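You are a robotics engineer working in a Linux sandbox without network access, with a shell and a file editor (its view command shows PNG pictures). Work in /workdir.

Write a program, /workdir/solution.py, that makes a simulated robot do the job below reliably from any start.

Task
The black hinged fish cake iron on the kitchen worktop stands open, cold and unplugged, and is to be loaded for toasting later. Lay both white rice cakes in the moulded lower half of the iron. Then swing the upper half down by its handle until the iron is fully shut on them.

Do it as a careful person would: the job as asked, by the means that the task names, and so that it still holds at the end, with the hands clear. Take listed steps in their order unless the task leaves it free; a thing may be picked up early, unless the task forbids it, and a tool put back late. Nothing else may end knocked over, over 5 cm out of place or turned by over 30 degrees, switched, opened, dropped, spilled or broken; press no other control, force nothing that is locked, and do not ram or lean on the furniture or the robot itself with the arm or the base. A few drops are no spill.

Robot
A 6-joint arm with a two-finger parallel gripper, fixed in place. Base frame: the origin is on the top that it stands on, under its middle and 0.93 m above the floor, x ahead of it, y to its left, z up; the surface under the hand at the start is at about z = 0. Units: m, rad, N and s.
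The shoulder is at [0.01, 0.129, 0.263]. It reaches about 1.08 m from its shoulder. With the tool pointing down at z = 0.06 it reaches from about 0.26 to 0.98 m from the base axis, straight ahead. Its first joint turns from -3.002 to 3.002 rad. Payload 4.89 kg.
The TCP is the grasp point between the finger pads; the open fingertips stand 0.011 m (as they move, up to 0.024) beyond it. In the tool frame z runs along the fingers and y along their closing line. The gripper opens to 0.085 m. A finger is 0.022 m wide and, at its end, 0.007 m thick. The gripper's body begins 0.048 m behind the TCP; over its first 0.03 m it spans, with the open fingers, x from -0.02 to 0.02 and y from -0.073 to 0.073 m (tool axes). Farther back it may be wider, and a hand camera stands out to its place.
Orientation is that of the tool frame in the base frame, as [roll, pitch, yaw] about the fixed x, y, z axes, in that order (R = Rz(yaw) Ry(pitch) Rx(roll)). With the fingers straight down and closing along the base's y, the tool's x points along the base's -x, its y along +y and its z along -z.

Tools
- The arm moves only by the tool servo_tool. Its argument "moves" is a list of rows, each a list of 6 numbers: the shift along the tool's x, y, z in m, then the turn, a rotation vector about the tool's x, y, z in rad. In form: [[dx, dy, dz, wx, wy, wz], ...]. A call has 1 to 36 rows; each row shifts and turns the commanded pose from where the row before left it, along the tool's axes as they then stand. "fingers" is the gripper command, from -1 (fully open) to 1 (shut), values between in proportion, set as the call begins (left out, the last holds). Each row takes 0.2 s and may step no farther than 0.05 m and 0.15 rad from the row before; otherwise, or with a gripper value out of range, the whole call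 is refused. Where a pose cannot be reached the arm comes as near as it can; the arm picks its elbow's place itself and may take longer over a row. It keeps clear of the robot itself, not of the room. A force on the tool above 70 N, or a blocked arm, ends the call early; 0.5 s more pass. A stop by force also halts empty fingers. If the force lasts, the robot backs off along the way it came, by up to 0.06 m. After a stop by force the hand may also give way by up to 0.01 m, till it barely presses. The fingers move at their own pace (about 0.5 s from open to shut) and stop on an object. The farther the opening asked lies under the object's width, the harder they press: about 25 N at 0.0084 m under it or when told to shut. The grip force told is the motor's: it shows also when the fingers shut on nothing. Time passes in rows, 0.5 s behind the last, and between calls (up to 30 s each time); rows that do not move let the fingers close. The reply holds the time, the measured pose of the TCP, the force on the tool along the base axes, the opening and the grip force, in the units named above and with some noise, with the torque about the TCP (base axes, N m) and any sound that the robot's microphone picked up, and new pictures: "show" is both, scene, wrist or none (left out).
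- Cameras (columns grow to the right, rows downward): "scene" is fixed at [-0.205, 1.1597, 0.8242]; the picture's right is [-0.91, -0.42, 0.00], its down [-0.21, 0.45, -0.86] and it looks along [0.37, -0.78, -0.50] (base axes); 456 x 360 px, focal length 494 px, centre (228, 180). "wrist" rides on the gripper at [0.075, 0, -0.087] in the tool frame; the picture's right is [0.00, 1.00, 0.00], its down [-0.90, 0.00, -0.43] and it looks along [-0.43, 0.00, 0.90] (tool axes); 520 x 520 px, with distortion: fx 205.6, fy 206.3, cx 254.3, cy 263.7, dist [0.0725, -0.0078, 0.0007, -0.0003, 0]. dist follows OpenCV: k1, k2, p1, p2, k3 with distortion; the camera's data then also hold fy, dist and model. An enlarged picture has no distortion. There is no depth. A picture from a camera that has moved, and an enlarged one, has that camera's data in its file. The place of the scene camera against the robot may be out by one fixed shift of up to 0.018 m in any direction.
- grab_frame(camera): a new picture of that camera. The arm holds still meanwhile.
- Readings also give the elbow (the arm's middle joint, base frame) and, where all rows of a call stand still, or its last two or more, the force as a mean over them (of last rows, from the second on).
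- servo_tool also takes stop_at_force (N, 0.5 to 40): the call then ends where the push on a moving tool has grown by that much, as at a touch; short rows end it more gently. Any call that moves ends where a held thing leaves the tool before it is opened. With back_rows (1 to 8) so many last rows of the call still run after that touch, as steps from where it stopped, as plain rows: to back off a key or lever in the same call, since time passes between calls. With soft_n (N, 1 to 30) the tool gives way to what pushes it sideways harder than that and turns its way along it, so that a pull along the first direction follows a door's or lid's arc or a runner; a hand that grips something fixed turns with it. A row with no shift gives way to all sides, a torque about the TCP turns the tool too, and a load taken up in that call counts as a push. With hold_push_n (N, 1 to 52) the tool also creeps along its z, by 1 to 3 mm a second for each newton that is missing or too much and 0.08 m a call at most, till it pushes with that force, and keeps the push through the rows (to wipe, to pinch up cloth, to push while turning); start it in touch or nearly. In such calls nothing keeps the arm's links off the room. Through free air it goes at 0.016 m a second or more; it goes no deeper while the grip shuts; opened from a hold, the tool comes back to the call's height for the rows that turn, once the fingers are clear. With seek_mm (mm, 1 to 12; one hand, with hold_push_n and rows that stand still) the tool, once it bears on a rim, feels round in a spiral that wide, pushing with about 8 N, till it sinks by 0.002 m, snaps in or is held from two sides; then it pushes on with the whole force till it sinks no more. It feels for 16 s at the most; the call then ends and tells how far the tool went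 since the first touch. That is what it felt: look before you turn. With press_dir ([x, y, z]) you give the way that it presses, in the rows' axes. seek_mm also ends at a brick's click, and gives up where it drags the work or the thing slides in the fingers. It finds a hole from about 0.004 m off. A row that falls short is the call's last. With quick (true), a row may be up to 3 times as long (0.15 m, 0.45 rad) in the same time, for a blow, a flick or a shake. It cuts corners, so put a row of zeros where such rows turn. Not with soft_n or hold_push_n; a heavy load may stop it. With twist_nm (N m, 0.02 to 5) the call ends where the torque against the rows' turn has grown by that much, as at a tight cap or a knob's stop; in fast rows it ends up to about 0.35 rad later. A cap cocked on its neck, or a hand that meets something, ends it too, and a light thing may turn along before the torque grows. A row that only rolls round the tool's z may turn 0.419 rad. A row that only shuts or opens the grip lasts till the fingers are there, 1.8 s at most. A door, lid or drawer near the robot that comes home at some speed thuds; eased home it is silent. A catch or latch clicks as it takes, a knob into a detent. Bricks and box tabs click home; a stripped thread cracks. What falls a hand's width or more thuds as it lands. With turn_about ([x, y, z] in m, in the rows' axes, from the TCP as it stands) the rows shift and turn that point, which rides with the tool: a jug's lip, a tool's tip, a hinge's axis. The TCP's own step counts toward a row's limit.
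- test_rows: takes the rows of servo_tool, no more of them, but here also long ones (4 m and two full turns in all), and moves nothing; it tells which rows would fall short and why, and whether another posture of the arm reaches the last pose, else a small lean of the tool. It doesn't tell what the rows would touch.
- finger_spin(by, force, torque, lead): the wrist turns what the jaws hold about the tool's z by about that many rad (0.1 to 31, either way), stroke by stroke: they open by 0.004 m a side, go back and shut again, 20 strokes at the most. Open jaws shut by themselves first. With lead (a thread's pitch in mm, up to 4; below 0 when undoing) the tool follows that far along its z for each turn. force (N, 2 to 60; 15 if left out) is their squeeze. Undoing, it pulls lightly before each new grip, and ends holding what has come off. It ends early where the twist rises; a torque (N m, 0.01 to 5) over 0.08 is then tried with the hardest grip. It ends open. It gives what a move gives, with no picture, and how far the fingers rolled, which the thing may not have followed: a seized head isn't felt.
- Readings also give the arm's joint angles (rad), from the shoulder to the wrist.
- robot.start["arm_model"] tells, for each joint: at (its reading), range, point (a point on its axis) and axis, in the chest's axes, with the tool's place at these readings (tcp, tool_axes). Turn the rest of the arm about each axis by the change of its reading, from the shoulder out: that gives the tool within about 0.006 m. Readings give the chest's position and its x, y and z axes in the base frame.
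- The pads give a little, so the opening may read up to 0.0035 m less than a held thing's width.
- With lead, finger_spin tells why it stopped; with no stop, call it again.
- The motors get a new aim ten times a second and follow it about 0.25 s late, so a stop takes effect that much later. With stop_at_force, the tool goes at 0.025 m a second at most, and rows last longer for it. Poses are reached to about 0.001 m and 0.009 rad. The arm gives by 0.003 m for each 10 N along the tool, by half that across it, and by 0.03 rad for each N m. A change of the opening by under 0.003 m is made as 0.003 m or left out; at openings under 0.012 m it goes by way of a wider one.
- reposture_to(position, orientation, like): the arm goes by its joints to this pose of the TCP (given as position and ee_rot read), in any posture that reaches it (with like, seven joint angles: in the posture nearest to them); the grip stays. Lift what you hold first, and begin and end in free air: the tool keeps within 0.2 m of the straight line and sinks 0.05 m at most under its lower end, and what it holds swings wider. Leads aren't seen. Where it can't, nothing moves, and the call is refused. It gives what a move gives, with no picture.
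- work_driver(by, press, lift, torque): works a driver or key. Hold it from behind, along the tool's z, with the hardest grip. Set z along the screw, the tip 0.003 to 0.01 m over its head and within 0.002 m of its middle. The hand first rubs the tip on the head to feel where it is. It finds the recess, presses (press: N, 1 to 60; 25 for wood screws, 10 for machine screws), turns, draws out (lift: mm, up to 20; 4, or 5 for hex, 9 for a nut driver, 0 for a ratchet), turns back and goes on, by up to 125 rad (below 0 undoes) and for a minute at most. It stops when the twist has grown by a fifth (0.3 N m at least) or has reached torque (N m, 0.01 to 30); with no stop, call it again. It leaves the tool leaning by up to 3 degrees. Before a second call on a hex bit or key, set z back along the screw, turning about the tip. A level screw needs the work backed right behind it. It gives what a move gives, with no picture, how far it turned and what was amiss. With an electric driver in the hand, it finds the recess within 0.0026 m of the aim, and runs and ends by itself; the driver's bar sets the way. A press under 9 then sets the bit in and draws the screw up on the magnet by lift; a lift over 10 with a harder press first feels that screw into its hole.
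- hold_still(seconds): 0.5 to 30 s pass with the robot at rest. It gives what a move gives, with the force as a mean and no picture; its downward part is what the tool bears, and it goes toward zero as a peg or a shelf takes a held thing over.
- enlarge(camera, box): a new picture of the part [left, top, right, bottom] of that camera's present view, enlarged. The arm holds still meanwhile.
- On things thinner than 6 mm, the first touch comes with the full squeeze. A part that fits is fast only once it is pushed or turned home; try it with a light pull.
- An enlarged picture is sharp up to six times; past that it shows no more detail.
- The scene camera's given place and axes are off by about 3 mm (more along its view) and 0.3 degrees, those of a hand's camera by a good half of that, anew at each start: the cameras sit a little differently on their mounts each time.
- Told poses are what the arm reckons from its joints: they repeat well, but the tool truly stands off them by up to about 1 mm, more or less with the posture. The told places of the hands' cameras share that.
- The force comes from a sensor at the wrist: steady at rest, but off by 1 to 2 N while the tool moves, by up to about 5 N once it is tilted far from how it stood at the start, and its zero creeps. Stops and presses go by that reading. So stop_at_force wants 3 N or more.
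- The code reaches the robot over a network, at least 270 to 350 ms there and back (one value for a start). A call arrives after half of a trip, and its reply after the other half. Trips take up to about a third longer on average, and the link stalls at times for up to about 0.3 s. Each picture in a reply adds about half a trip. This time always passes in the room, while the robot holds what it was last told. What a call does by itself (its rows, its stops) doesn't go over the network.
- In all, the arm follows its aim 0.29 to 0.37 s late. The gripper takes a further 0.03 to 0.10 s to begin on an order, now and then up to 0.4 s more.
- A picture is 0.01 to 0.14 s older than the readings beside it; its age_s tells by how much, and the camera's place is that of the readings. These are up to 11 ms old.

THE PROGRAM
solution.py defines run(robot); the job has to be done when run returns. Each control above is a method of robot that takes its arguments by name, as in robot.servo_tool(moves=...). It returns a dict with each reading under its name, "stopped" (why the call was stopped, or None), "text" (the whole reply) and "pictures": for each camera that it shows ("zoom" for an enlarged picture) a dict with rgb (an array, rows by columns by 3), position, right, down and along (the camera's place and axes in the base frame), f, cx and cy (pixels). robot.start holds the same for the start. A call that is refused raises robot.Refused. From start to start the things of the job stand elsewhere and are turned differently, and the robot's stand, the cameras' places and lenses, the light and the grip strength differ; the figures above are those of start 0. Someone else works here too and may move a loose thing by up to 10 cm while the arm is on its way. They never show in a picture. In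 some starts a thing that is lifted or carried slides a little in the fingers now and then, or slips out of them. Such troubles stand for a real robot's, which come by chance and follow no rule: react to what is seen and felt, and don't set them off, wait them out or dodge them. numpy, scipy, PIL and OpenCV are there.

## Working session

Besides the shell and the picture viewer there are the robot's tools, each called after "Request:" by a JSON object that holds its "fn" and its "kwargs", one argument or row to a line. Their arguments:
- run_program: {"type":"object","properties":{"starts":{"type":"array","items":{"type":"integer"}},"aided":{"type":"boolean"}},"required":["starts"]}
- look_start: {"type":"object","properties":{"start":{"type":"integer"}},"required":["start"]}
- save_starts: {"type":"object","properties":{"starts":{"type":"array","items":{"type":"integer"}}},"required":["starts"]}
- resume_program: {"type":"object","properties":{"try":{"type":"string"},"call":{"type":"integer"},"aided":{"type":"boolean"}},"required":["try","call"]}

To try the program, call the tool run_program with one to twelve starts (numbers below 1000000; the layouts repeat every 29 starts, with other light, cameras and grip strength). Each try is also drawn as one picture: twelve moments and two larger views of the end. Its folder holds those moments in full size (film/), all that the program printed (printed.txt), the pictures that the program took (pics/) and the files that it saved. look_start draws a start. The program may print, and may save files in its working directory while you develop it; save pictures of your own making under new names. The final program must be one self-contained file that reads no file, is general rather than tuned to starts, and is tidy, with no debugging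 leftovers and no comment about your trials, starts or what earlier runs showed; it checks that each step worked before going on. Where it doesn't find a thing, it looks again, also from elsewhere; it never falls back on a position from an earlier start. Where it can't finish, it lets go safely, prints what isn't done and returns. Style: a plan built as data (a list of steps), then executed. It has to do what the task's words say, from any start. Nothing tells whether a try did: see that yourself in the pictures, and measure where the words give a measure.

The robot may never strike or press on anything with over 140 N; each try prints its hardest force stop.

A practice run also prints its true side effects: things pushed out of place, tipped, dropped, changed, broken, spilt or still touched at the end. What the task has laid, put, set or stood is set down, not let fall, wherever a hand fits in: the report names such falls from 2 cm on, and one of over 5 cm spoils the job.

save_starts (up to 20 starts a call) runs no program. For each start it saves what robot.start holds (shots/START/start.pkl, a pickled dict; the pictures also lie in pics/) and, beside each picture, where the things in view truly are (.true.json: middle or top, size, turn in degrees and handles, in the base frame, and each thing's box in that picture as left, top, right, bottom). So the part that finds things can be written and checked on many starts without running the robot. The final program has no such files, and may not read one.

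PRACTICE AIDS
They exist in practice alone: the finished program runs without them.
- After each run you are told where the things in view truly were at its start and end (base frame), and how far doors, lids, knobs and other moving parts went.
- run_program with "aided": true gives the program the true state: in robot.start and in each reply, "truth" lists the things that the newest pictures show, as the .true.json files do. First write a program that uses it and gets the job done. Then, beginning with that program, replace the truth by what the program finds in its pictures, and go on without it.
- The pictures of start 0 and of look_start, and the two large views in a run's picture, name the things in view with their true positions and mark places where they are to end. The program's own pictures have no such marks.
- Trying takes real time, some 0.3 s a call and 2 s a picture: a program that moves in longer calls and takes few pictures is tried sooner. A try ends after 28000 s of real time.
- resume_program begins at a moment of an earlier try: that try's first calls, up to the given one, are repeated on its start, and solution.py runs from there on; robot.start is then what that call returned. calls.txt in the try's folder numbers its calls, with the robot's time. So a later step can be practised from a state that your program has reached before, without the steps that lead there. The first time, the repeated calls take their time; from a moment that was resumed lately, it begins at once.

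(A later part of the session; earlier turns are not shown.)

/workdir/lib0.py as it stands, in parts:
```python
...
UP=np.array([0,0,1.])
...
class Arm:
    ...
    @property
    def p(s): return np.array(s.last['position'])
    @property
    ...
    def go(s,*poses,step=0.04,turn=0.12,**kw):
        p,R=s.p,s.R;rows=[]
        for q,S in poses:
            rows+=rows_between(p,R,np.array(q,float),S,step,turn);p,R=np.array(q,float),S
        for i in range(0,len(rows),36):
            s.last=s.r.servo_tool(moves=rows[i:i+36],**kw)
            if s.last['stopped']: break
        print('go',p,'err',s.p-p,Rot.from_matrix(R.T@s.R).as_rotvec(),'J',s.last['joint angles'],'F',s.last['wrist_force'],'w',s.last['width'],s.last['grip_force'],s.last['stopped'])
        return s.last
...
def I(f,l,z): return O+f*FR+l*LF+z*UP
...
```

View /workdir/my/e1.png

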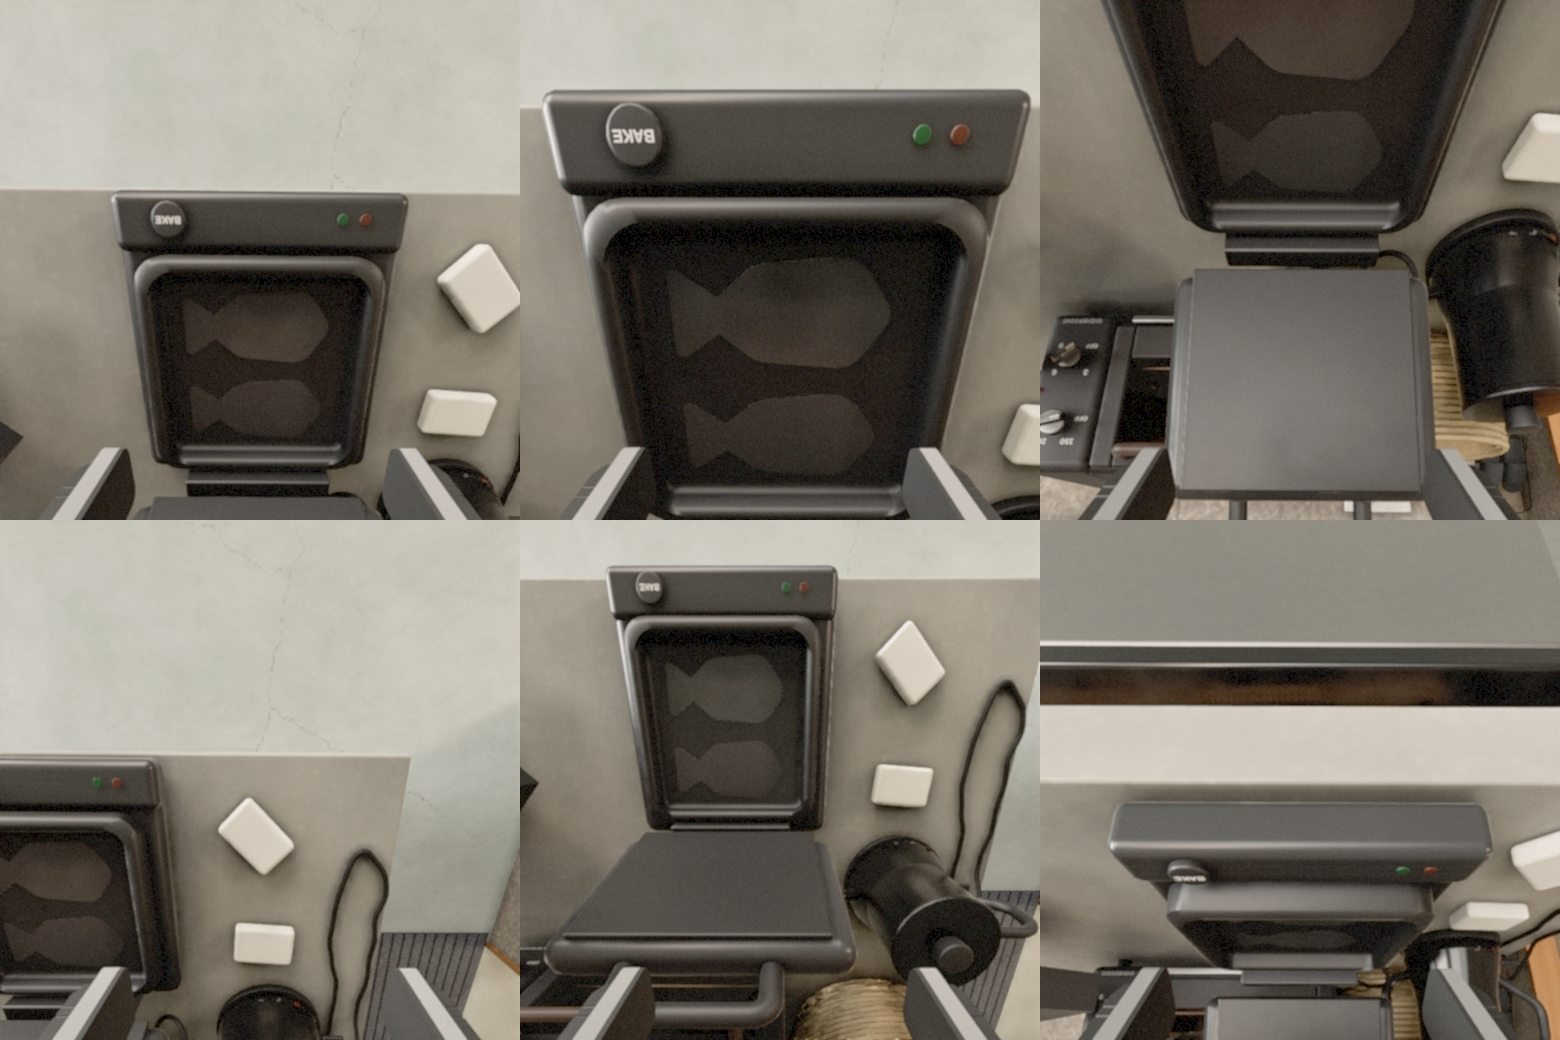

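View /workdir/my/e2.png

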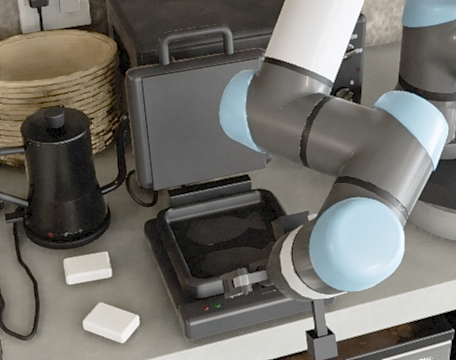

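```bash
cd /workdir; cat > viz.py <<'E'
import numpy as np,cv2,pickle
from lib0 import *
def project(pic,P):
    P=np.asarray(P,float);d=P-pic['position']
    z=d@pic['along'];x=d@pic['right']/z;y=d@pic['down']/z
    if 'dist' in pic:
        k1,k2,p1,p2,k3=pic['dist'];r2=x*x+y*y;g=1+k1*r2+k2*r2*r2+k3*r2**3
        x,y=x*g+2*p1*x*y+p2*(r2+2*x*x),y*g+p1*(r2+2*y*y)+2*p2*x*y
    return np.stack([pic['cx']+pic['f']*x,pic['cy']+pic.get('fy',pic['f'])*y],-1)
gam=lambda im:(255*(im/255.)**0.55).astype(np.uint8)
def rect(pic,org,ex,ey,xr,yr,res=0.0005):
    xs=np.arange(xr[0],xr[1],res);ys=np.arange(yr[0],yr[1],res)
    P=org+xs[None,:,None]*ex+ys[:,None,None]*ey
    uv=project(pic,P).astype(np.float32)-0.5
    im=gam(cv2.remap(pic['rgb'],uv[...,0],uv[...,1],cv2.INTER_CUBIC)[:,:,::-1]).copy()
    for k in range(-30,31,2):
        x=int(round((k/100-xr[0])/res));y=int(round((k/100-yr[0])/res))
        for j in range(-30,31,2):
            yy=int(round((j/100-yr[0])/res));cv2.circle(im,(x,yy),1,(0,255,255),-1)
        cv2.putText(im,str(k),(x-8,12),0,0.4,(0,0,255));cv2.putText(im,str(k),(0,y+4),0,0.4,(0,0,255))
    return im
E
python3 - <<'E'
from viz import *
sh={s[0]:s[1] for s in pickle.load(open('runs/005_start0/explore1.pkl','rb'))}
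a=[rect(sh[n],O+z*UP,LF,FR,(-.13,.13),(-.13,.15)) for n,z in(('az',0.038),('az',0.07),('fz',0.07))]
piv=I(-0.095,0,0.07);th=np.radians(100);rad=np.cos(th)*FR+np.sin(th)*UP;nor=-np.sin(th)*FR+np.cos(th)*UP
b=[rect(sh['c'],piv,LF,rad,(-.13,.13),(-.03,.25)),rect(sh['s'],piv+0.012*nor,LF,rad,(-.13,.13),(-.03,.25)),rect(sh['f'],piv+0.012*nor,LF,rad,(-.13,.13),(-.03,.25))]
cv2.imwrite('my/e3.png',np.vstack([np.hstack([x[:560] for x in a]),np.hstack([x[:560] for x in b])]))
E
```

```text
(no output)
```

View /workdir/my/e3.png

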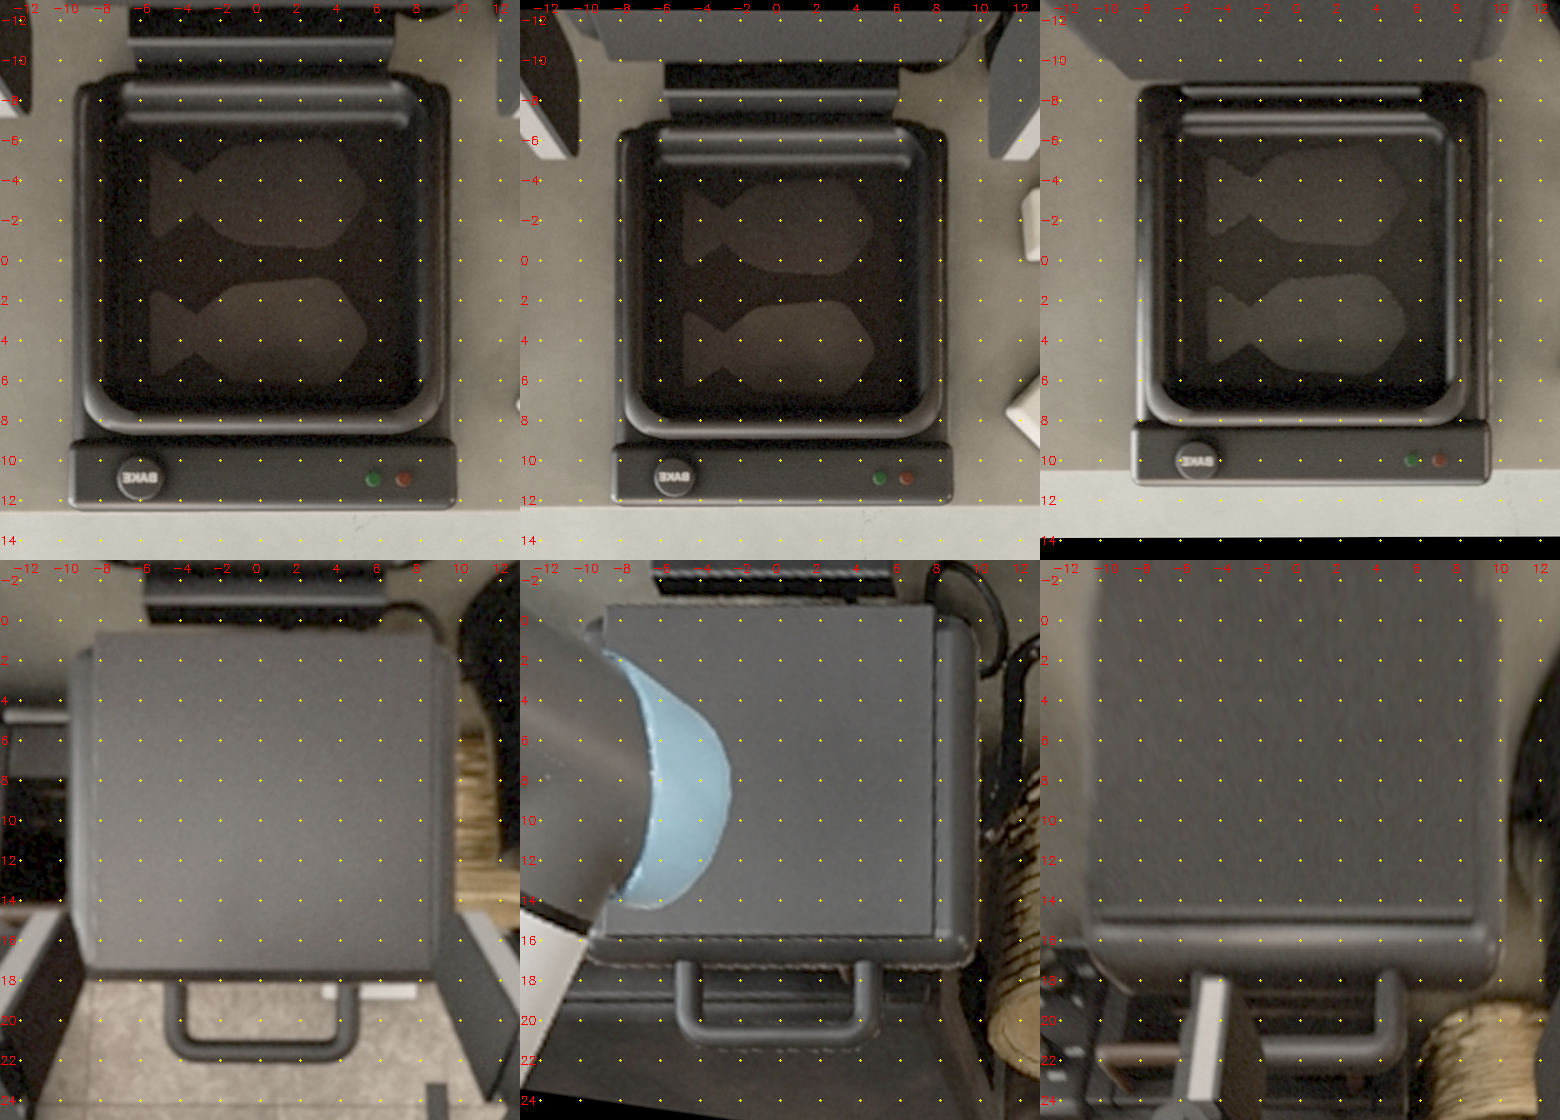

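```bash
mkdir -p /workdir/parts; cd /workdir/parts; cat > a_head.py <<'E'
"""Lay two rice cakes in the open fish cake iron, then shut it by its handle.

Poses are 4 x 4 matrices in the base frame. The iron's own frame lies on the
worktop under the middle of the mould: x to the iron's front, y along its hinge.
A cake's frame has x along its length, y along its width, z through it.
"""
import itertools
from collections import namedtuple

import cv2
import numpy as np
from scipy import ndimage
from scipy.spatial.transform import Rotation

X, Y, Z = np.eye(3)

# Shapes and sizes of the things (m).
CAKE_HALF = np.array([0.030, 0.020, 0.008])
CAKE_ROUNDING = 0.003
MOULD_FLOOR = 0.038
MOULD_HALF = 0.070
FISH_X = {"rear": -0.032, "front": 0.032}
HINGE = np.array([-0.095, 0.0, 0.070])
HANDLE = np.array([0.218, 0.0, 0.012])        # the bar's middle, in the lid's frame
HANDLE_HALF_SPAN = 0.045
HANDLE_RADIUS = 0.006
FULL_OPENING = 0.085


class Trouble(Exception):
    """A step did not work out this time."""


# ---------------------------------------------------------------- geometry

def pose(position=(0, 0, 0), axes=np.eye(3)):
    result = np.eye(4)
    result[:3, :3], result[:3, 3] = axes, position
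    return result


def turn(axis, angle):
    return Rotation.from_rotvec(np.asarray(axis) * angle).as_matrix()


def turn_vector(axes):
    return Rotation.from_matrix(axes).as_rotvec()


def unit(v):
    return v / np.linalg.norm(v, axis=-1, keepdims=True)


def carry(frame, points):
    """Points given in a frame, in the frame's parent."""
    return np.asarray(points) @ frame[:3, :3].T + frame[:3, 3]


def local(frame, points):
    return (np.asarray(points) - frame[:3, 3]) @ frame[:3, :3]


def shifted(frame, shift):
    return pose(frame[:3, 3] + shift, frame[:3, :3])


def gap(a, b):
    """Distance and angle between two poses."""
    return (np.linalg.norm(a[:3, 3] - b[:3, 3]),
            np.linalg.norm(turn_vector(a[:3, :3].T @ b[:3, :3])))


def line(a, b, step, angle_step=0.12):
    """Poses on the straight way from a (left out) to b."""
    distance, angle = gap(a, b)
    count = max(1, int(np.ceil(max(distance / step, angle / angle_step))))
    spin = turn_vector(a[:3, :3].T @ b[:3, :3])
    return [pose(a[:3, 3] + t * (b[:3, 3] - a[:3, 3]), a[:3, :3] @ turn(spin, t))
            for t in np.arange(1, count + 1) / count]


class Box(namedtuple("Box", "frame half rounding", defaults=(0.0,))):
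    @classmethod
    def spanning(cls, frame, x, y, z, rounding=0.0):
        low, high = np.array([x, y, z], float).T
        return cls(frame @ pose((low + high) / 2), (high - low) / 2, rounding)

    def distance(self, points):
        beyond = np.abs(local(self.frame, points)) - self.half
        return np.linalg.norm(np.maximum(beyond, 0), axis=-1) + np.minimum(beyond.max(-1), 0)


def cake_box(cake):
    return Box(cake, CAKE_HALF, CAKE_ROUNDING)


def lid_frame(iron, angle):
    return iron @ pose(HINGE, turn(Y, -angle))


def iron_solids(iron, angle):
    """Boxes that enclose the iron, with its lid at this angle."""
    lid, inner, outer = lid_frame(iron, angle), MOULD_HALF, 0.090
    return [
        Box.spanning(iron, (-0.105, 0.125), (-0.1, 0.1), (0, MOULD_FLOOR)),
        Box.spanning(iron, (outer, 0.125), (-0.1, 0.1), (0, 0.046)),
        Box.spanning(iron, (inner, outer), (-outer, outer), (0, 0.066)),
        Box.spanning(iron, (-0.105, -inner), (-outer, outer), (0, 0.070)),
        Box.spanning(iron, (-outer, outer), (inner, outer), (0, 0.066)),
        Box.spanning(iron, (-outer, outer), (-outer, -inner), (0, 0.066)),
        Box.spanning(lid, (0.0, 0.185), (-0.097, 0.097), (-0.004, 0.030)),
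        Box.spanning(lid, (0.185, 0.226), (-0.052, 0.052), (0.005, 0.019)),
    ]

E
cat > b_arm.py <<'E'

# ---------------------------------------------------------------- the robot

def tip_reach(opening):
    """How far the fingertips stand beyond the TCP; they swing on links."""
    return np.sqrt(0.0575 ** 2 - (opening / 2 - 0.0057) ** 2) - 0.033


def finger_command(opening):
    return float(np.clip(1 - 2 * opening / FULL_OPENING, -1, 1))


def hand_balls(opening):
    """The gripper and its camera as rows of (x, y, z, radius) in the tool frame."""
    tip, half = tip_reach(opening), opening / 2
    finger = [(x, half + 0.004, tip - back, 0.004)
              for x in (-0.008, 0, 0.008) for back in (0.004, 0.011, 0.018)]
    finger += [(x, half + out, tip - back, radius) for x in (-0.006, 0.006)
               for out, back, radius in ((0.006, 0.026, 0.007), (0.010, 0.036, 0.009),
                                         (0.022, 0.050, 0.010))]
    finger += [(x, y, z, 0.012) for x in (-0.008, 0.008)
               for y, z in ((0.047 + half / 3, -0.060), (0.050 + half / 5, -0.080),
                            (0.015 + half / 2, -0.050))]
    body = [(0, 0, -0.075, 0.028), (0, 0, -0.105, 0.044), (0, 0, -0.145, 0.046),
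            (0.050, 0, -0.120, 0.022), (0.080, 0, -0.098, 0.032)]
    return np.array(finger + [(x, -y, z, r) for x, y, z, r in finger] + body)


class Kinematics:
    LINK_RADIUS = 0.052     # with a safety margin

    def __init__(self, start):
        model = start["arm_model"]
        chest = pose(start["chest position"], np.transpose(start["chest axes"]))
        self.used = [i for i, axis in enumerate(model["axis"]) if np.any(axis)]
        self.zero = np.array(model["at"])[self.used]
        self.low, self.high = np.array(model["range"])[self.used].T
        self.points = carry(chest, np.array(model["point"])[self.used])
        self.axes = unit(np.array(model["axis"])[self.used]) @ chest[:3, :3].T
        tool_axes = Rotation.from_matrix(np.transpose(model["tool_axes"])).as_matrix()
        self.tool = chest @ pose(model["tcp"], tool_axes)

    def forward(self, joints):
        """The tool's pose, and a point and the direction of each joint's axis."""
        spins = Rotation.from_rotvec(self.axes * (joints - self.zero)[:, None]).as_matrix()
        frame, points, axes = np.eye(4), [], []
        for point, axis, spin in zip(self.points, self.axes, spins):
            points.append(carry(frame, point))
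            axes.append(frame[:3, :3] @ axis)
            frame = frame @ pose(point - spin @ point, spin)
        return frame @ self.tool, np.array(points), np.array(axes)

    def inverse(self, target, joints):
        """Joint angles for a tool pose, in the posture of the given ones; or None."""
        joints = np.array(joints)
        for _ in range(40):
            tool, points, axes = self.forward(joints)
            error = np.r_[target[:3, 3] - tool[:3, 3],
                          turn_vector(target[:3, :3] @ tool[:3, :3].T)]
            if np.abs(error).max() < 1e-4:
                joints[-1] = (joints[-1] + np.pi) % (2 * np.pi) - np.pi
                inside = (joints > self.low + 0.05) & (joints < self.high - 0.05)
                return joints if inside.all() else None
            jacobian = np.c_[np.cross(axes, tool[:3, 3] - points), axes].T
            step = np.linalg.lstsq(jacobian, error, rcond=1e-4)[0]
            joints += step / max(1, np.abs(step[:-1]).max() / 0.3)
        return None

    def link_balls(self, joints):
        """The forearm and the wrist as rows of (x, y, z, radius)."""
        tool, points, axes = self.forward(joints)
        elbow, first, second = points[2:5]
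        centre = second + axes[4] * ((tool[:3, 3] - second) @ axes[4])
        links = [(elbow, first, 14), (first + 0.025 * unit(first - second), second, 7),
                 (second + 0.02 * unit(second - centre), centre, 6),
                 (centre - 0.02 * tool[:3, 2], centre + 0.07 * tool[:3, 2], 4)]
        centres = np.vstack([np.linspace(a, b, count) for a, b, count in links])
        return np.c_[centres, np.full(len(centres), self.LINK_RADIUS)]


class Arm:
    """Moves the robot along lists of tool poses and keeps its latest readings."""

    def __init__(self, robot):
        self.robot = robot
        self.kinematics = Kinematics(robot.start)
        self.reading = robot.start

    @property
    def tool(self):
        axes = Rotation.from_euler("xyz", self.reading["ee_rot"]).as_matrix()
        return pose(self.reading["position"], axes)

    @property
    def joints(self):
        return np.array(self.reading["joint angles"])[self.kinematics.used]

    @property
    def opening(self):
        return self.reading["width"]

    @property
    def force(self):
        return np.array(self.reading["wrist_force"])

    def rows(self, poses):
        steps = [np.linalg.inv(a) @ b for a, b in zip([self.tool] + poses, poses)]
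        return [np.r_[s[:3, 3], turn_vector(s[:3, :3])].tolist() for s in steps]

    def can_follow(self, poses):
        sparse = poses[::-int(np.ceil(len(poses) / 36))][::-1]
        return "fall short" not in self.robot.test_rows(moves=self.rows(sparse))["text"]

    def follow(self, poses, **options):
        """Go through the poses; False if a force or a limit ended the move early."""
        for first in range(0, len(poses), 30):
            part = poses[first:first + 30]
            part = line(self.tool, part[0], 0.048, 0.14) + part[1:]
            self.reading = self.robot.servo_tool(moves=self.rows(part), **options)
            log("follow", len(part), options, np.round(gap(self.tool, part[-1]), 4), self.reading["text"])
            if self.reading["stopped"] or gap(self.tool, part[-1])[0] > 0.008:
                return False
        return True

    def straight(self, target, step=0.02, **options):
        return self.follow(line(self.tool, target, step), **options)

    def set_fingers(self, opening):
        self.reading = self.robot.servo_tool(moves=[[0.0] * 6] * 3,
                                             fingers=finger_command(opening))
        log("fingers", opening, self.reading["text"])

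E
cat > z_dev.py <<'E'

def log(*items):
    import re
    text = " ".join(str(i) for i in items)
    text = " | ".join(l for l in text.split("\n") if not l.startswith(("chest", "elbow", "joints allow", "ee_rot")))
    with open("log.txt", "a") as f:
        f.write(text + "\n")
E
cat > exp1.py <<'E'

def run(robot):
    arm = Arm(robot); K = arm.kinematics
    iron = pose((0.2475, 0.29, 0), turn(Z, np.radians(135)))
    def transit(T, **kw):
        q0 = arm.joints; q1 = K.inverse(T, q0)
        n = int(np.abs(q1 - q0).max() / 0.05) + 2
        ps = [K.forward(q0 + (q1 - q0) * t)[0] for t in np.arange(1, n) / n] + [T]
        log("can", arm.can_follow(ps), q1)
        return arm.follow(ps, **kw)
    DOWN = turn(X, np.pi)
    def hand(p, psi):   # closing in the swing plane
        z = -(np.cos(psi) * X + np.sin(psi) * Z); x = Y
        return iron @ pose(p, np.c_[x, np.cross(z, x), z])
    transit(iron @ pose((0.08, -0.15, 0.25), DOWN))
    # cake at 0.332,0.457 yaw 180: length grasp
    T = pose((0.332, 0.457, 0.0191 + 0.002), turn(Z, np.radians(90)) @ DOWN)
    transit(shifted(T, 0.1 * Z), fingers=finger_command(0.08))
    arm.straight(shifted(T, 0.03 * Z), show="wrist")
    arm.straight(T, stop_at_force=6)
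    arm.set_fingers(0.05)
    arm.straight(shifted(T, 0.11 * Z), show="wrist")
    P = iron @ pose((-0.032, 0, 0.038 + 0.0211), DOWN)
    transit(shifted(P, 0.07 * Z), show="wrist")
    arm.straight(shifted(P, 0.015 * Z))
    arm.straight(shifted(P, -0.004 * Z), step=0.002, stop_at_force=4)
    arm.set_fingers(0.07)
    arm.straight(shifted(P, 0.1 * Z), show="wrist")
    def bar(th): return carry(lid_frame(np.eye(4), th), HANDLE)
    th0 = np.radians(100); psi0 = np.radians(58); psi1 = np.radians(35)
    G = hand(bar(th0), psi0) @ pose((0, 0, -0.008))
    transit(iron @ pose((0.08, -0.06, 0.25), DOWN))
    transit(G @ pose((0, 0, -0.07)), fingers=finger_command(0.036), show="both")
    robot.enlarge(camera="scene", box=[130, 100, 290, 300])
    arm.straight(G, stop_at_force=6, show="wrist")
    robot.enlarge(camera="scene", box=[130, 100, 290, 300])
    arm.set_fingers(0.0)
    def at(th): return hand(bar(th), psi1 + (psi0 - psi1) * th / th0) @ pose((0, 0, -0.008))
    for a, b in ((100, 80), (80, 60), (60, 40), (40, 20), (20, 6)):
        ps = [at(t) for t in np.radians(np.linspace(a, b, 8)[1:])]
        arm.follow(ps + [ps[-1]] * 2, show="wrist")
    arm.follow([at(t) for t in np.radians(np.linspace(6, -4, 15)[1:])], stop_at_force=8, show="wrist")
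    robot.enlarge(camera="scene", box=[130, 180, 330, 340])
    arm.set_fingers(0.03)
    arm.straight(arm.tool @ pose((0, 0, -0.08)))
    transit(iron @ pose((0.08, -0.15, 0.25), DOWN), show="wrist", fingers=-1)
    robot.enlarge(camera="scene", box=[130, 180, 330, 340])
    transit(iron @ pose((0.06, 0.0, 0.22), DOWN), show="wrist")
    robot.enlarge(camera="wrist", box=[100, 20, 410, 330])
E
cat a_head.py b_arm.py exp1.py z_dev.py > ../solution.py
```

```text
(no output)
```

Request:
{"fn": "run_program", "kwargs": {
  "starts": [0],
  "aided": true
}}

```text
start 0: the program ran to its end; ended at 85 s after 38 calls; force stops 0; side effects: none; picture: runs/006_start0/film.png
truly, at the start (base frame, m): rice cake middle [0.332, 0.457, 0.008], turned 180.0 degrees; fish cake iron top [0.247, 0.29, 0.038], turned -135.0 degrees; rice cake middle [0.416, 0.384, 0.008], turned 41.0 degrees; fish cake iron lid middle [0.333, 0.205, 0.168], turned to 100.0 degrees (shut 0.0, open 100.0); left wall cupboard door middle [0.467, 0.171, 0.76], turned to 0.0 degrees (shut 0.0, open 92.0); kettle lid middle [0.504, 0.306, 0.174], turned -135.0 degrees; toaster oven door middle [0.364, 0.05, 0.123], turned to -0.0 degrees (shut 0.0, open 88.0); middle wall cupboard door middle [0.242, -0.054, 0.76], turned to 0.0 degrees (shut 0.0, open 92.0); toaster oven heat dial middle [0.228, -0.074, 0.16], turned to 0.0 degrees (shut 0.0, open 210.0); fish cake iron cord middle [0.4, 0.215, 0.03]
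truly, at the end (base frame, m): rice cake middle [0.416, 0.384, 0.008], turned 41.0 degrees; fish cake iron lid middle [0.248, 0.297, 0.078], turned to -0.0 degrees (shut 0.0, open 100.0); fish cake iron bake button middle [0.134, 0.327, 0.042], slid to -0.0 (shut 0.0, open 0.003); fish cake iron middle [0.245, 0.3, 0.035], turned -135.0 degrees; fish cake iron cord middle [0.401, 0.215, 0.031]; kettle lid middle [0.504, 0.306, 0.174], turned -135.0 degrees; toaster oven door middle [0.364, 0.05, 0.123], turned to -0.0 degrees (shut 0.0, open 88.0); electric kettle middle [0.5, 0.302, 0.092], turned -135.0 degrees; fish cake iron plug middle [0.445, 0.177, 0.015], turned -135.0 degrees; kettle base middle [0.504, 0.306, 0.006], turned -135.0 degrees; kettle base cord middle [0.516, 0.418, 0.008]; electric kettle switch middle [0.556, 0.358, 0.029], turned to 0.1 degrees (shut 0.0, open 18.0); toaster oven heat dial middle [0.228, -0.074, 0.16], turned to 0.0 degrees (shut 0.0, open 210.0); toaster oven timer dial middle [0.228, -0.074, 0.08], turned to 0.0 degrees (shut 0.0, open 270.0)
truly, parts that move: fish cake iron lid turns from 0 (shut) to 100 (open) degrees: 100 at the start, -0 to 100 on the way, -0 at the end; left wall cupboard door turns from 0 (shut) to 92 (open) degrees: 0 at the start, 0 to 0 on the way, 0 at the end; toaster oven door turns from 0 (shut) to 88 (open) degrees: -0 at the start, -0 to -0 on the way, -0 at the end; middle wall cupboard door turns from 0 (shut) to 92 (open) degrees: 0 at the start, 0 to 0 on the way, 0 at the end; toaster oven heat dial turns from 0 (shut) to 210 (open) degrees: 0 at the start, 0 to 0 on the way, 0 at the end; fish cake iron bake button slides from 0 (shut) to 3 (open) mm: -0 at the start, -0 to -0 on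 the way, -0 at the end; electric kettle switch turns from 0 (shut) to 18 (open) degrees: 0.1 at the start, 0.1 to 0.1 on the way, 0.1 at the end; toaster oven crumb tray slides from 0 (shut) to 150 (open) mm: 0 at the start, 0 to 0 on the way, 0 at the end
```

```bash
cd /workdir; sed -e 's/joint angles/J/; s/wrist_force/F/; s/position/p/; s/grip_force/g/; s/clock/t/' runs/006_start0/log.txt | cut -c1-420; ls runs/006_start0/pics | grep png | tr '\n' ' '
```

```text
can True [0.82296714 0.12189133 1.96319049 2.08503749 1.57073313 1.6084178 ]
follow 26 {} [0.0008 0.0023] t: 6.3 | p: [0.2967, 0.453, 0.2506] | F: [-0.4, -0.4, -0.1] | moment: [0.06, -0.07, -0.02] | width: 0.0853 | g: 0.1 | J: [0.824, 0.12, 0.0, 1.962, 2.084, 1.571, 1.611]
can True [0.77907375 0.37698863 2.04585528 2.42279998 1.57073269 2.34992257]
follow 16 {'fingers': -0.8823529411764706} [0.0009 0.0045] t: 10.8 | p: [0.3317, 0.4575, 0.1204] | F: [-0.2, -0.3, 0.4] | moment: [0.05, -0.03, -0.01] | width: 0.0799 | g: 0.1 | J: [0.78, 0.379, 0.0, 2.046, 2.423, 1.569, 2.346]
follow 4 {'show': 'wrist'} [0.0004 0.0056] t: 12.6 | p: [0.3323, 0.4569, 0.0513] | F: [0.1, -0.3, 0.0] | moment: [0.06, 0.01, 0.0] | width: 0.0799 | g: 0.1 | J: [0.778, 0.529, 0.0, 2.073, 2.599, 1.569, 2.353]
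follow 2 {'stop_at_force': 6} [0.0013 0.0074] t: 14.9 | p: [0.3314, 0.4581, 0.0212] | F: [-0.2, -0.5, 0.1] | moment: [0.07, -0.03, -0.03] | width: 0.0799 | g: 0.0 | J: [0.782, 0.6, 0.0, 2.082, 2.688, 1.573, 2.356] | the forearm leant on something, up to 9 N
fingers 0.05 t: 16.7 | p: [0.3317, 0.4574, 0.0218] | F: [-0.3, -0.3, 2.8] | mean force: [-0.34, -0.28, 2.4] | moment: [0.03, 0.03, -0.02] | width: 0.0521 | g: 3.5 | J: [0.78, 0.597, 0.0, 2.084, 2.688, 1.573, 2.346] | the forearm leant on something, up to 6 N
follow 6 {'show': 'wrist'} [0.0003 0.0027] t: 18.9 | p: [0.3319, 0.457, 0.1308] | F: [-0.1, -0.6, -1.0] | moment: [0.08, -0.01, -0.04] | width: 0.0516 | g: 3.0 | J: [0.778, 0.358, 0.0, 2.04, 2.398, 1.569, 2.351] | the forearm leant on something, up to 8 N
can True [ 0.49959842 -0.04430649  2.55461275  2.51026194  1.57073325  1.28504908]
follow 23 {'show': 'wrist'} [0.0008 0.0095] t: 24.9 | p: [0.2694, 0.2677, 0.1289] | F: [-0.1, 0.0, -0.6] | moment: [0.01, 0.0, -0.01] | width: 0.0516 | g: 3.5 | J: [0.501, -0.044, 0.0, 2.555, 2.51, 1.571, 1.295]
follow 3 {} [0.0003 0.0036] t: 26.7 | p: [0.2703, 0.2671, 0.0742] | F: [0.0, -0.1, -0.4] | moment: [0.02, -0.01, -0.04] | width: 0.0516 | g: 3.1 | J: [0.499, 0.168, 0.0, 2.602, 2.768, 1.571, 1.285]
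follow 10 {'stop_at_force': 4} [0.0051 0.0069] t: 29.8 | p: [0.2717, 0.2679, 0.0599] | F: [0.2, -0.1, -0.6] | moment: [0.01, 0.03, -0.02] | width: 0.0516 | g: 3.1 | J: [0.499, 0.234, 0.0, 2.613, 2.854, 1.571, 1.285] | the forearm leant on something, up to 51 N | hardest press of base, trunk or arm so far: 51 N | stopped in row 10: the force on the tool changed by as much as was asked; the commanded pose now lies on t
fingers 0.07 t: 31.6 | p: [0.2707, 0.2674, 0.0609] | F: [0.0, -0.1, 0.1] | mean force: [0.09, -0.13, -0.1] | moment: [0.01, 0.0, -0.01] | width: 0.0705 | g: 0.1 | J: [0.497, 0.229, 0.0, 2.615, 2.85, 1.569, 1.278] | the forearm leant on something, up to 35 N | hardest press of base, trunk or arm so far: 51 N
follow 5 {'show': 'wrist'} [0.0018 0.0052] t: 33.6 | p: [0.2697, 0.2668, 0.1575] | F: [-0.4, -0.5, 0.0] | moment: [0.09, -0.06, -0.04] | width: 0.0705 | g: 0.0 | J: [0.497, -0.136, 0.0, 2.52, 2.382, 1.567, 1.286] | the forearm leant on something, up to 30 N | hardest press of base, trunk or arm so far: 51 N
can True [ 0.83135945 -0.08522179  2.17505105  2.08978509  1.57073282  1.61681011]
follow 8 {} [0.0014 0.0084] t: 36.8 | p: [0.2334, 0.3902, 0.2492] | F: [0.0, -0.6, -0.2] | moment: [0.08, -0.01, -0.03] | width: 0.0705 | g: 0.0 | J: [0.834, -0.077, 0.0, 2.168, 2.084, 1.573, 1.614] | hardest press of base, trunk or arm so far: 51 N
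can False [ 0.67513713 -0.36098852  2.22559285  1.93315638  2.12545365 -0.12969185]
follow 30 {'fingers': 0.15294117647058836, 'show': 'both'} [0.0005 0.0027] t: 44.1 | p: [0.312, 0.2464, 0.3294] | F: [-0.1, 0.1, -0.5] | moment: [0.01, -0.01, -0.03] | width: 0.0365 | g: 0.0 | J: [0.702, -0.314, 0.0, 2.215, 1.957, 2.033, 0.162] | hardest press of base, trunk or arm so far: 51 N
follow 6 {'fingers': 0.15294117647058836, 'show': 'both'} [0.0236 0.182 ] t: 46.1 | p: [0.315, 0.2359, 0.3359] | F: [0.0, 0.5, -0.3] | moment: [-0.06, 0.0, -0.05] | width: 0.0365 | g: 0.1 | J: [0.691, -0.333, 0.0, 2.222, 1.955, 2.065, 0.056] | out of reach, approached as far as the arm can: row 3 (row 3: the arm would meet the robot's body; short by 0.005 m and 0.035 rad) | hardest press of base, trunk or arm so far:
follow 4 {'stop_at_force': 6, 'show': 'wrist'} [0.0005 0.0058] t: 50.8 | p: [0.3464, 0.1908, 0.2897] | F: [0.1, 0.0, 0.1] | moment: [0.02, 0.04, -0.03] | width: 0.0365 | g: 0.0 | J: [0.562, -0.304, 0.0, 2.372, 2.201, 2.114, -0.264] | hardest press of base, trunk or arm so far: 51 N
fingers 0.0 t: 53.4 | p: [0.3468, 0.1909, 0.2909] | F: [1.0, -0.6, 4.4] | mean force: [0.8, -0.97, 3.16] | moment: [0.05, 0.05, -0.44] | width: 0.0135 | g: 24.7 | J: [0.562, -0.305, 0.0, 2.37, 2.199, 2.115, -0.253] | hardest press of base, trunk or arm so far: 51 N
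follow 9 {'show': 'wrist'} [0.0006 0.0117] t: 56.2 | p: [0.293, 0.2451, 0.2928] | F: [3.7, 3.3, 2.3] | mean force: [3.25, 3.15, 2.21] | moment: [0.12, -0.27, -0.24] | width: 0.0135 | g: 24.9 | J: [0.843, -0.241, 0.0, 2.306, 2.035, 2.211, 0.07] | hardest press of base, trunk or arm so far: 51 N
follow 9 {'show': 'wrist'} [0.0011 0.0046] t: 59.1 | p: [0.2406, 0.296, 0.27] | F: [4.3, 4.4, -0.2] | mean force: [4.23, 4.58, -0.25] | moment: [0.1, -0.17, -0.2] | width: 0.0135 | g: 25.1 | J: [1.075, -0.087, 0.0, 2.222, 1.89, 2.251, 0.372] | hardest press of base, trunk or arm so far: 51 N
follow 9 {'show': 'wrist'} [0.0014 0.0051] t: 62.0 | p: [0.1968, 0.3388, 0.2246] | F: [3.3, 3.0, -1.7] | mean force: [2.7, 3.18, -1.15] | moment: [0.2, -0.13, -0.01] | width: 0.0135 | g: 24.9 | J: [1.244, 0.115, 0.0, 2.147, 1.833, 2.267, 0.613] | hardest press of base, trunk or arm so far: 51 N
follow 9 {'show': 'wrist'} [0.0019 0.007 ] t: 65.0 | p: [0.1674, 0.3678, 0.1618] | F: [0.1, -1.3, -2.4] | mean force: [-0.32, -1.19, -1.98] | moment: [-0.06, 0.03, -0.05] | width: 0.0135 | g: 25.0 | J: [1.347, 0.335, 0.0, 2.084, 1.841, 2.278, 0.778] | hardest press of base, trunk or arm so far: 51 N
follow 9 {'show': 'wrist'} [0.0012 0.0084] t: 67.9 | p: [0.1568, 0.3794, 0.1087] | F: [-1.7, -3.0, -2.2] | mean force: [-1.58, -3.03, -2.11] | moment: [-0.2, 0.07, -0.09] | width: 0.0135 | g: 24.9 | J: [1.386, 0.492, 0.0, 2.049, 1.887, 2.29, 0.853] | hardest press of base, trunk or arm so far: 51 N
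follow 14 {'stop_at_force': 8, 'show': 'wrist'} [0.0151 0.0149] t: 71.2 | p: [0.1563, 0.3822, 0.0863] | F: [-0.5, -0.2, 2.2] | moment: [-0.04, 0.19, -0.22] | width: 0.0135 | g: 25.0 | J: [1.398, 0.559, 0.0, 2.037, 1.911, 2.309, 0.885] | hardest press of base, trunk or arm so far: 51 N | stopped in row 11: the force on the tool changed by as much as was asked; the commanded pose now lies on the row's line, as far alon
fingers 0.03 t: 73.6 | p: [0.1569, 0.3827, 0.0861] | F: [-0.1, 0.4, 0.3] | mean force: [0.15, 0.52, 0.39] | moment: [0.05, 0.03, -0.05] | width: 0.0305 | g: 0.1 | J: [1.398, 0.56, 0.0, 2.037, 1.913, 2.314, 0.89] | hardest press of base, trunk or arm so far: 51 N
follow 4 {} [0.0006 0.001 ] t: 75.4 | p: [0.1096, 0.4286, 0.1322] | F: [0.3, 0.3, 0.0] | moment: [0.04, 0.06, -0.1] | width: 0.0305 | g: 0.1 | J: [1.497, 0.545, 0.0, 1.854, 1.649, 2.25, 0.988] | hardest press of base, trunk or arm so far: 51 N
can True [0.82296238 0.12191696 1.96317376 2.08505421 1.57072148 1.60841523]
follow 15 {'show': 'wrist', 'fingers': -1} [0.0009 0.0067] t: 79.7 | p: [0.297, 0.4526, 0.2491] | F: [-0.3, -0.1, -0.5] | moment: [0.0, -0.05, -0.04] | width: 0.0853 | g: 0.0 | J: [0.822, 0.126, 0.0, 1.96, 2.08, 1.569, 1.611] | hardest press of base, trunk or arm so far: 51 N
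can True [ 0.78076691 -0.21311564  2.36861637  2.15545657  1.5707331   1.56621757]
follow 10 {'show': 'wrist'} [0.0009 0.0071] t: 84.2 | p: [0.2059, 0.3327, 0.22] | F: [-0.1, -0.3, 0.1] | moment: [0.03, -0.01, -0.02] | width: 0.0853 | g: 0.0 | J: [0.782, -0.213, 0.0, 2.368, 2.161, 1.573, 1.562] | hardest press of base, trunk or arm so far: 51 N
000_scene.png 000_wrist.png 006_wrist.png 010_wrist.png 013_wrist.png 019_wrist.png 024_scene.png 024_wrist.png 025_scene.png 025_wrist.png 026_zoom.png 027_wrist.png 028_zoom.png 031_wrist.png 032_wrist.png 034_wrist.png 035_wrist.png 037_wrist.png 038_wrist.png 040_zoom.png 044_wrist.png 046_zoom.png 048_wrist.png 049_zoom.png 
```

View /workdir/runs/006_start0/film.png

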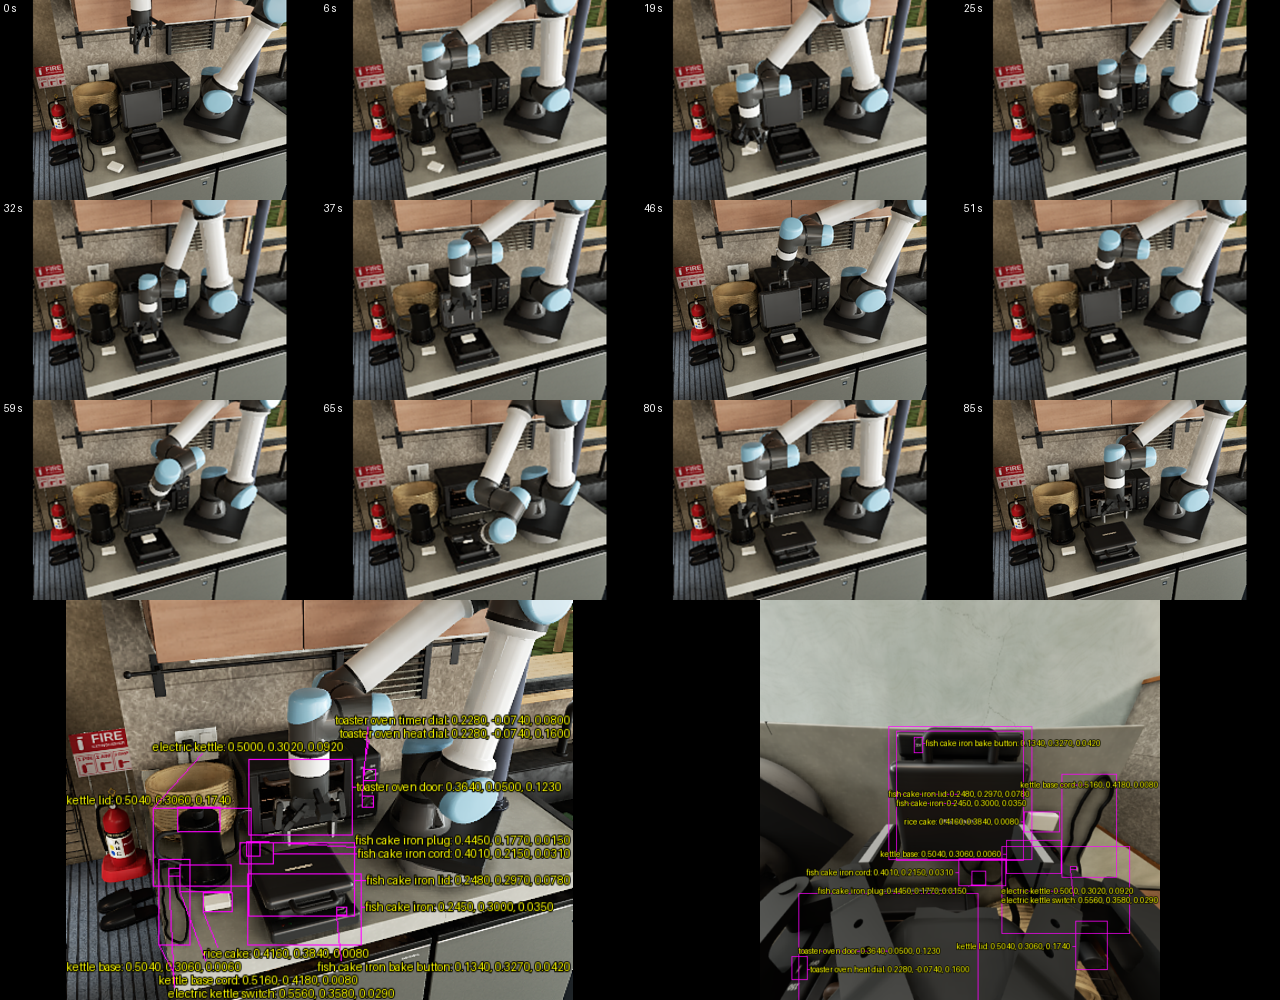

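```bash
cd /workdir; cat > t1.py <<'E'
import pickle
exec(open('parts/a_head.py').read()+open('parts/b_arm.py').read())
np.set_printoptions(precision=3,suppress=True,linewidth=200)
S=pickle.load(open('shots/0/start.pkl','rb'));K=Kinematics(S)
iron = pose((0.2475, 0.29, 0), turn(Z, np.radians(135)))
for q in ([0.782,0.6,2.082,2.688,1.573,2.356],[0.778,0.529,2.073,2.599,1.569,2.353],[0.499,0.168,2.602,2.768,1.571,1.285],[0.499,0.234,2.613,2.854,1.571,1.285]):
    b=K.link_balls(np.array(q));T,p,a=K.forward(np.array(q))
    d=np.array([s.distance(b[:,:3]) for s in iron_solids(iron,np.radians(100))])
    i,j=np.unravel_index(d.argmin(),d.shape)
    print(T[:3,3],'solid',i,'ball',j,d.min(),local(iron,b[j,:3]),local(iron,p[2:]).tolist())
E
python3 t1.py | cut -c1-500; python3 - <<'E'
import cv2,numpy as np
g=lambda im:(255*(im/255.)**0.6).astype(np.uint8)
r=lambda n:g(cv2.imread(f'runs/006_start0/pics/{n}.png'))
a=np.hstack([r('010_wrist')[100:420,100:420],r('013_wrist')[100:420,100:420],r('024_wrist')[100:420,100:420],r('027_wrist')[100:420,100:420]])
b=np.hstack([cv2.resize(r(n),(405,320)) for n in('028_zoom','040_zoom','046_zoom')]+[np.zeros((320,65,3),np.uint8)])
cv2.imwrite('my/e4.png',np.vstack([a,b]))
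E
ls runs/006_start0/film; grep -o "stopped in row.*" runs/006_start0/log.txt
```

```text
[0.332 0.458 0.021] solid 6 ball 14 0.03278621871822535 [-0.092 -0.076  0.262] [[-0.06624915034041659, 0.09759957754278631, 0.6138161880307247], [-0.0668281046534391, -0.0763347555558769, 0.26245636878352246], [0.06015228534193554, -0.07675967510415126, 0.26245637291330826], [0.0595583209945379, -0.17735490647175792, 0.16301389389929893]]
[0.333 0.457 0.051] solid 6 ball 14 0.0504063907156277 [-0.093 -0.078  0.294] [[-0.06702233785307854, 0.12306753846387107, 0.629956610017349], [-0.0684989591814805, -0.07838486279059002, 0.29362052866676885], [0.05847871529854026, -0.07931769913522381, 0.2936205223561027], [0.05788912358990423, -0.17901366505717958, 0.1932764803779895]]
[0.271 0.267 0.075] solid 6 ball 15 0.07231744124330614 [-0.126  0.131  0.317] [[-0.08581371250791298, 0.26746001802533953, 0.6820635789498184], [-0.12602684573198647, 0.1308742396812315, 0.31677678878291793], [-0.004216129111913488, 0.09500852741304618, 0.31677678363229234], [-0.032458900209411154, -0.0007096556616742527, 0.21653240568714932]]
[0.272 0.268 0.06 ] solid 6 ball 15 0.05965971731310419 [-0.125  0.132  0.301] [[-0.09357614440250284, 0.24109558207915727, 0.6764652423014972], [-0.12573374233943216, 0.1318697402825305, 0.30130818935067627], [-0.003923025719182251, 0.09600402801494617, 0.30130819464050707], [-0.03241946941840127, -0.0005757323528447064, 0.2019660455606863]]
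00_0s.png
01_6s.png
02_19s.png
03_25s.png
04_32s.png
05_37s.png
06_46s.png
07_51s.png
08_59s.png
09_65s.png
10_80s.png
11_85s.png
stopped in row 10: the force on the tool changed by as much as was asked; the commanded pose now lies on the row's line, as far along as the tool got
stopped in row 11: the force on the tool changed by as much as was asked; the commanded pose now lies on the row's line, as far along as the tool got
```

View /workdir/my/e4.png

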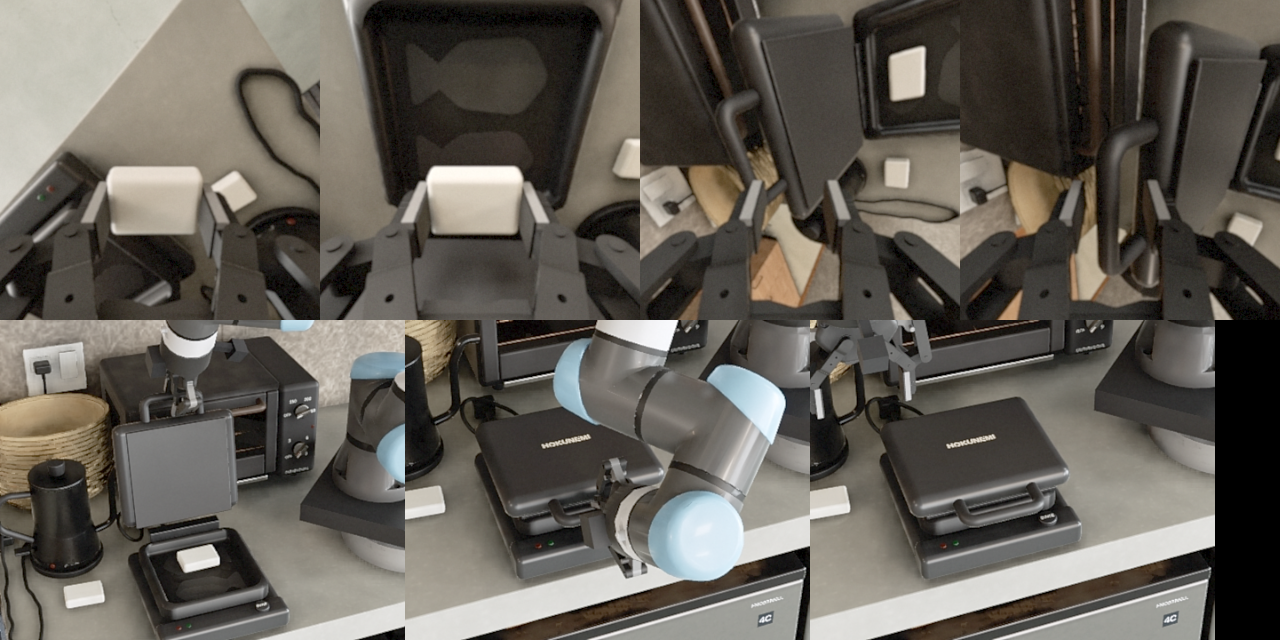

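```bash
cd /workdir; cat > t2.py <<'E'
import pickle,json
exec(open('parts/a_head.py').read()+open('parts/b_arm.py').read())
from viz import project,gam
S=pickle.load(open('shots/0/start.pkl','rb'));K=Kinematics(S)
def load(path):
    d={k:(np.array(v) if isinstance(v,list) else v) for k,v in json.load(open(path+'.json')).items()};d['rgb']=cv2.imread(path+'.png');return d
def draw(pic,q,w,sc=1):
    im=cv2.resize(gam(pic['rgb']),None,fx=sc,fy=sc,interpolation=cv2.INTER_CUBIC);T=K.forward(np.array(q))[0]
    h=hand_balls(w);b=np.vstack([K.link_balls(np.array(q)),np.c_[carry(T,h[:,:3]),h[:,3]]])
    m=np.zeros(im.shape[:2],np.uint8)
    for c in b:
        uv=project(pic,c[:3])*sc;r=c[3]*pic['f']/((c[:3]-pic['position'])@pic['along'])*sc
        cv2.circle(m,tuple(map(int,uv)),int(r),255,-1)
    cv2.drawContours(im,cv2.findContours(m,cv2.RETR_LIST,1)[0],-1,(0,255,0),1);return im
a=draw(load('runs/006_start0/pics/040_zoom'),[1.398,0.559,2.037,1.911,2.309,0.885],0.0135,1.5)
p=load('runs/006_start0/pics/000_scene');p['rgb']=cv2.imread('runs/006_start0/film/04_32s.png');print(p['rgb'].shape)
b=draw(p,[0.497,0.229,2.615,2.85,1.569,1.278],0.07,3)[150:690,350:1050]
cv2.imwrite('my/e5.png',np.hstack([a,b]))
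E
python3 t2.py
```

```text
(400, 640, 3)
```

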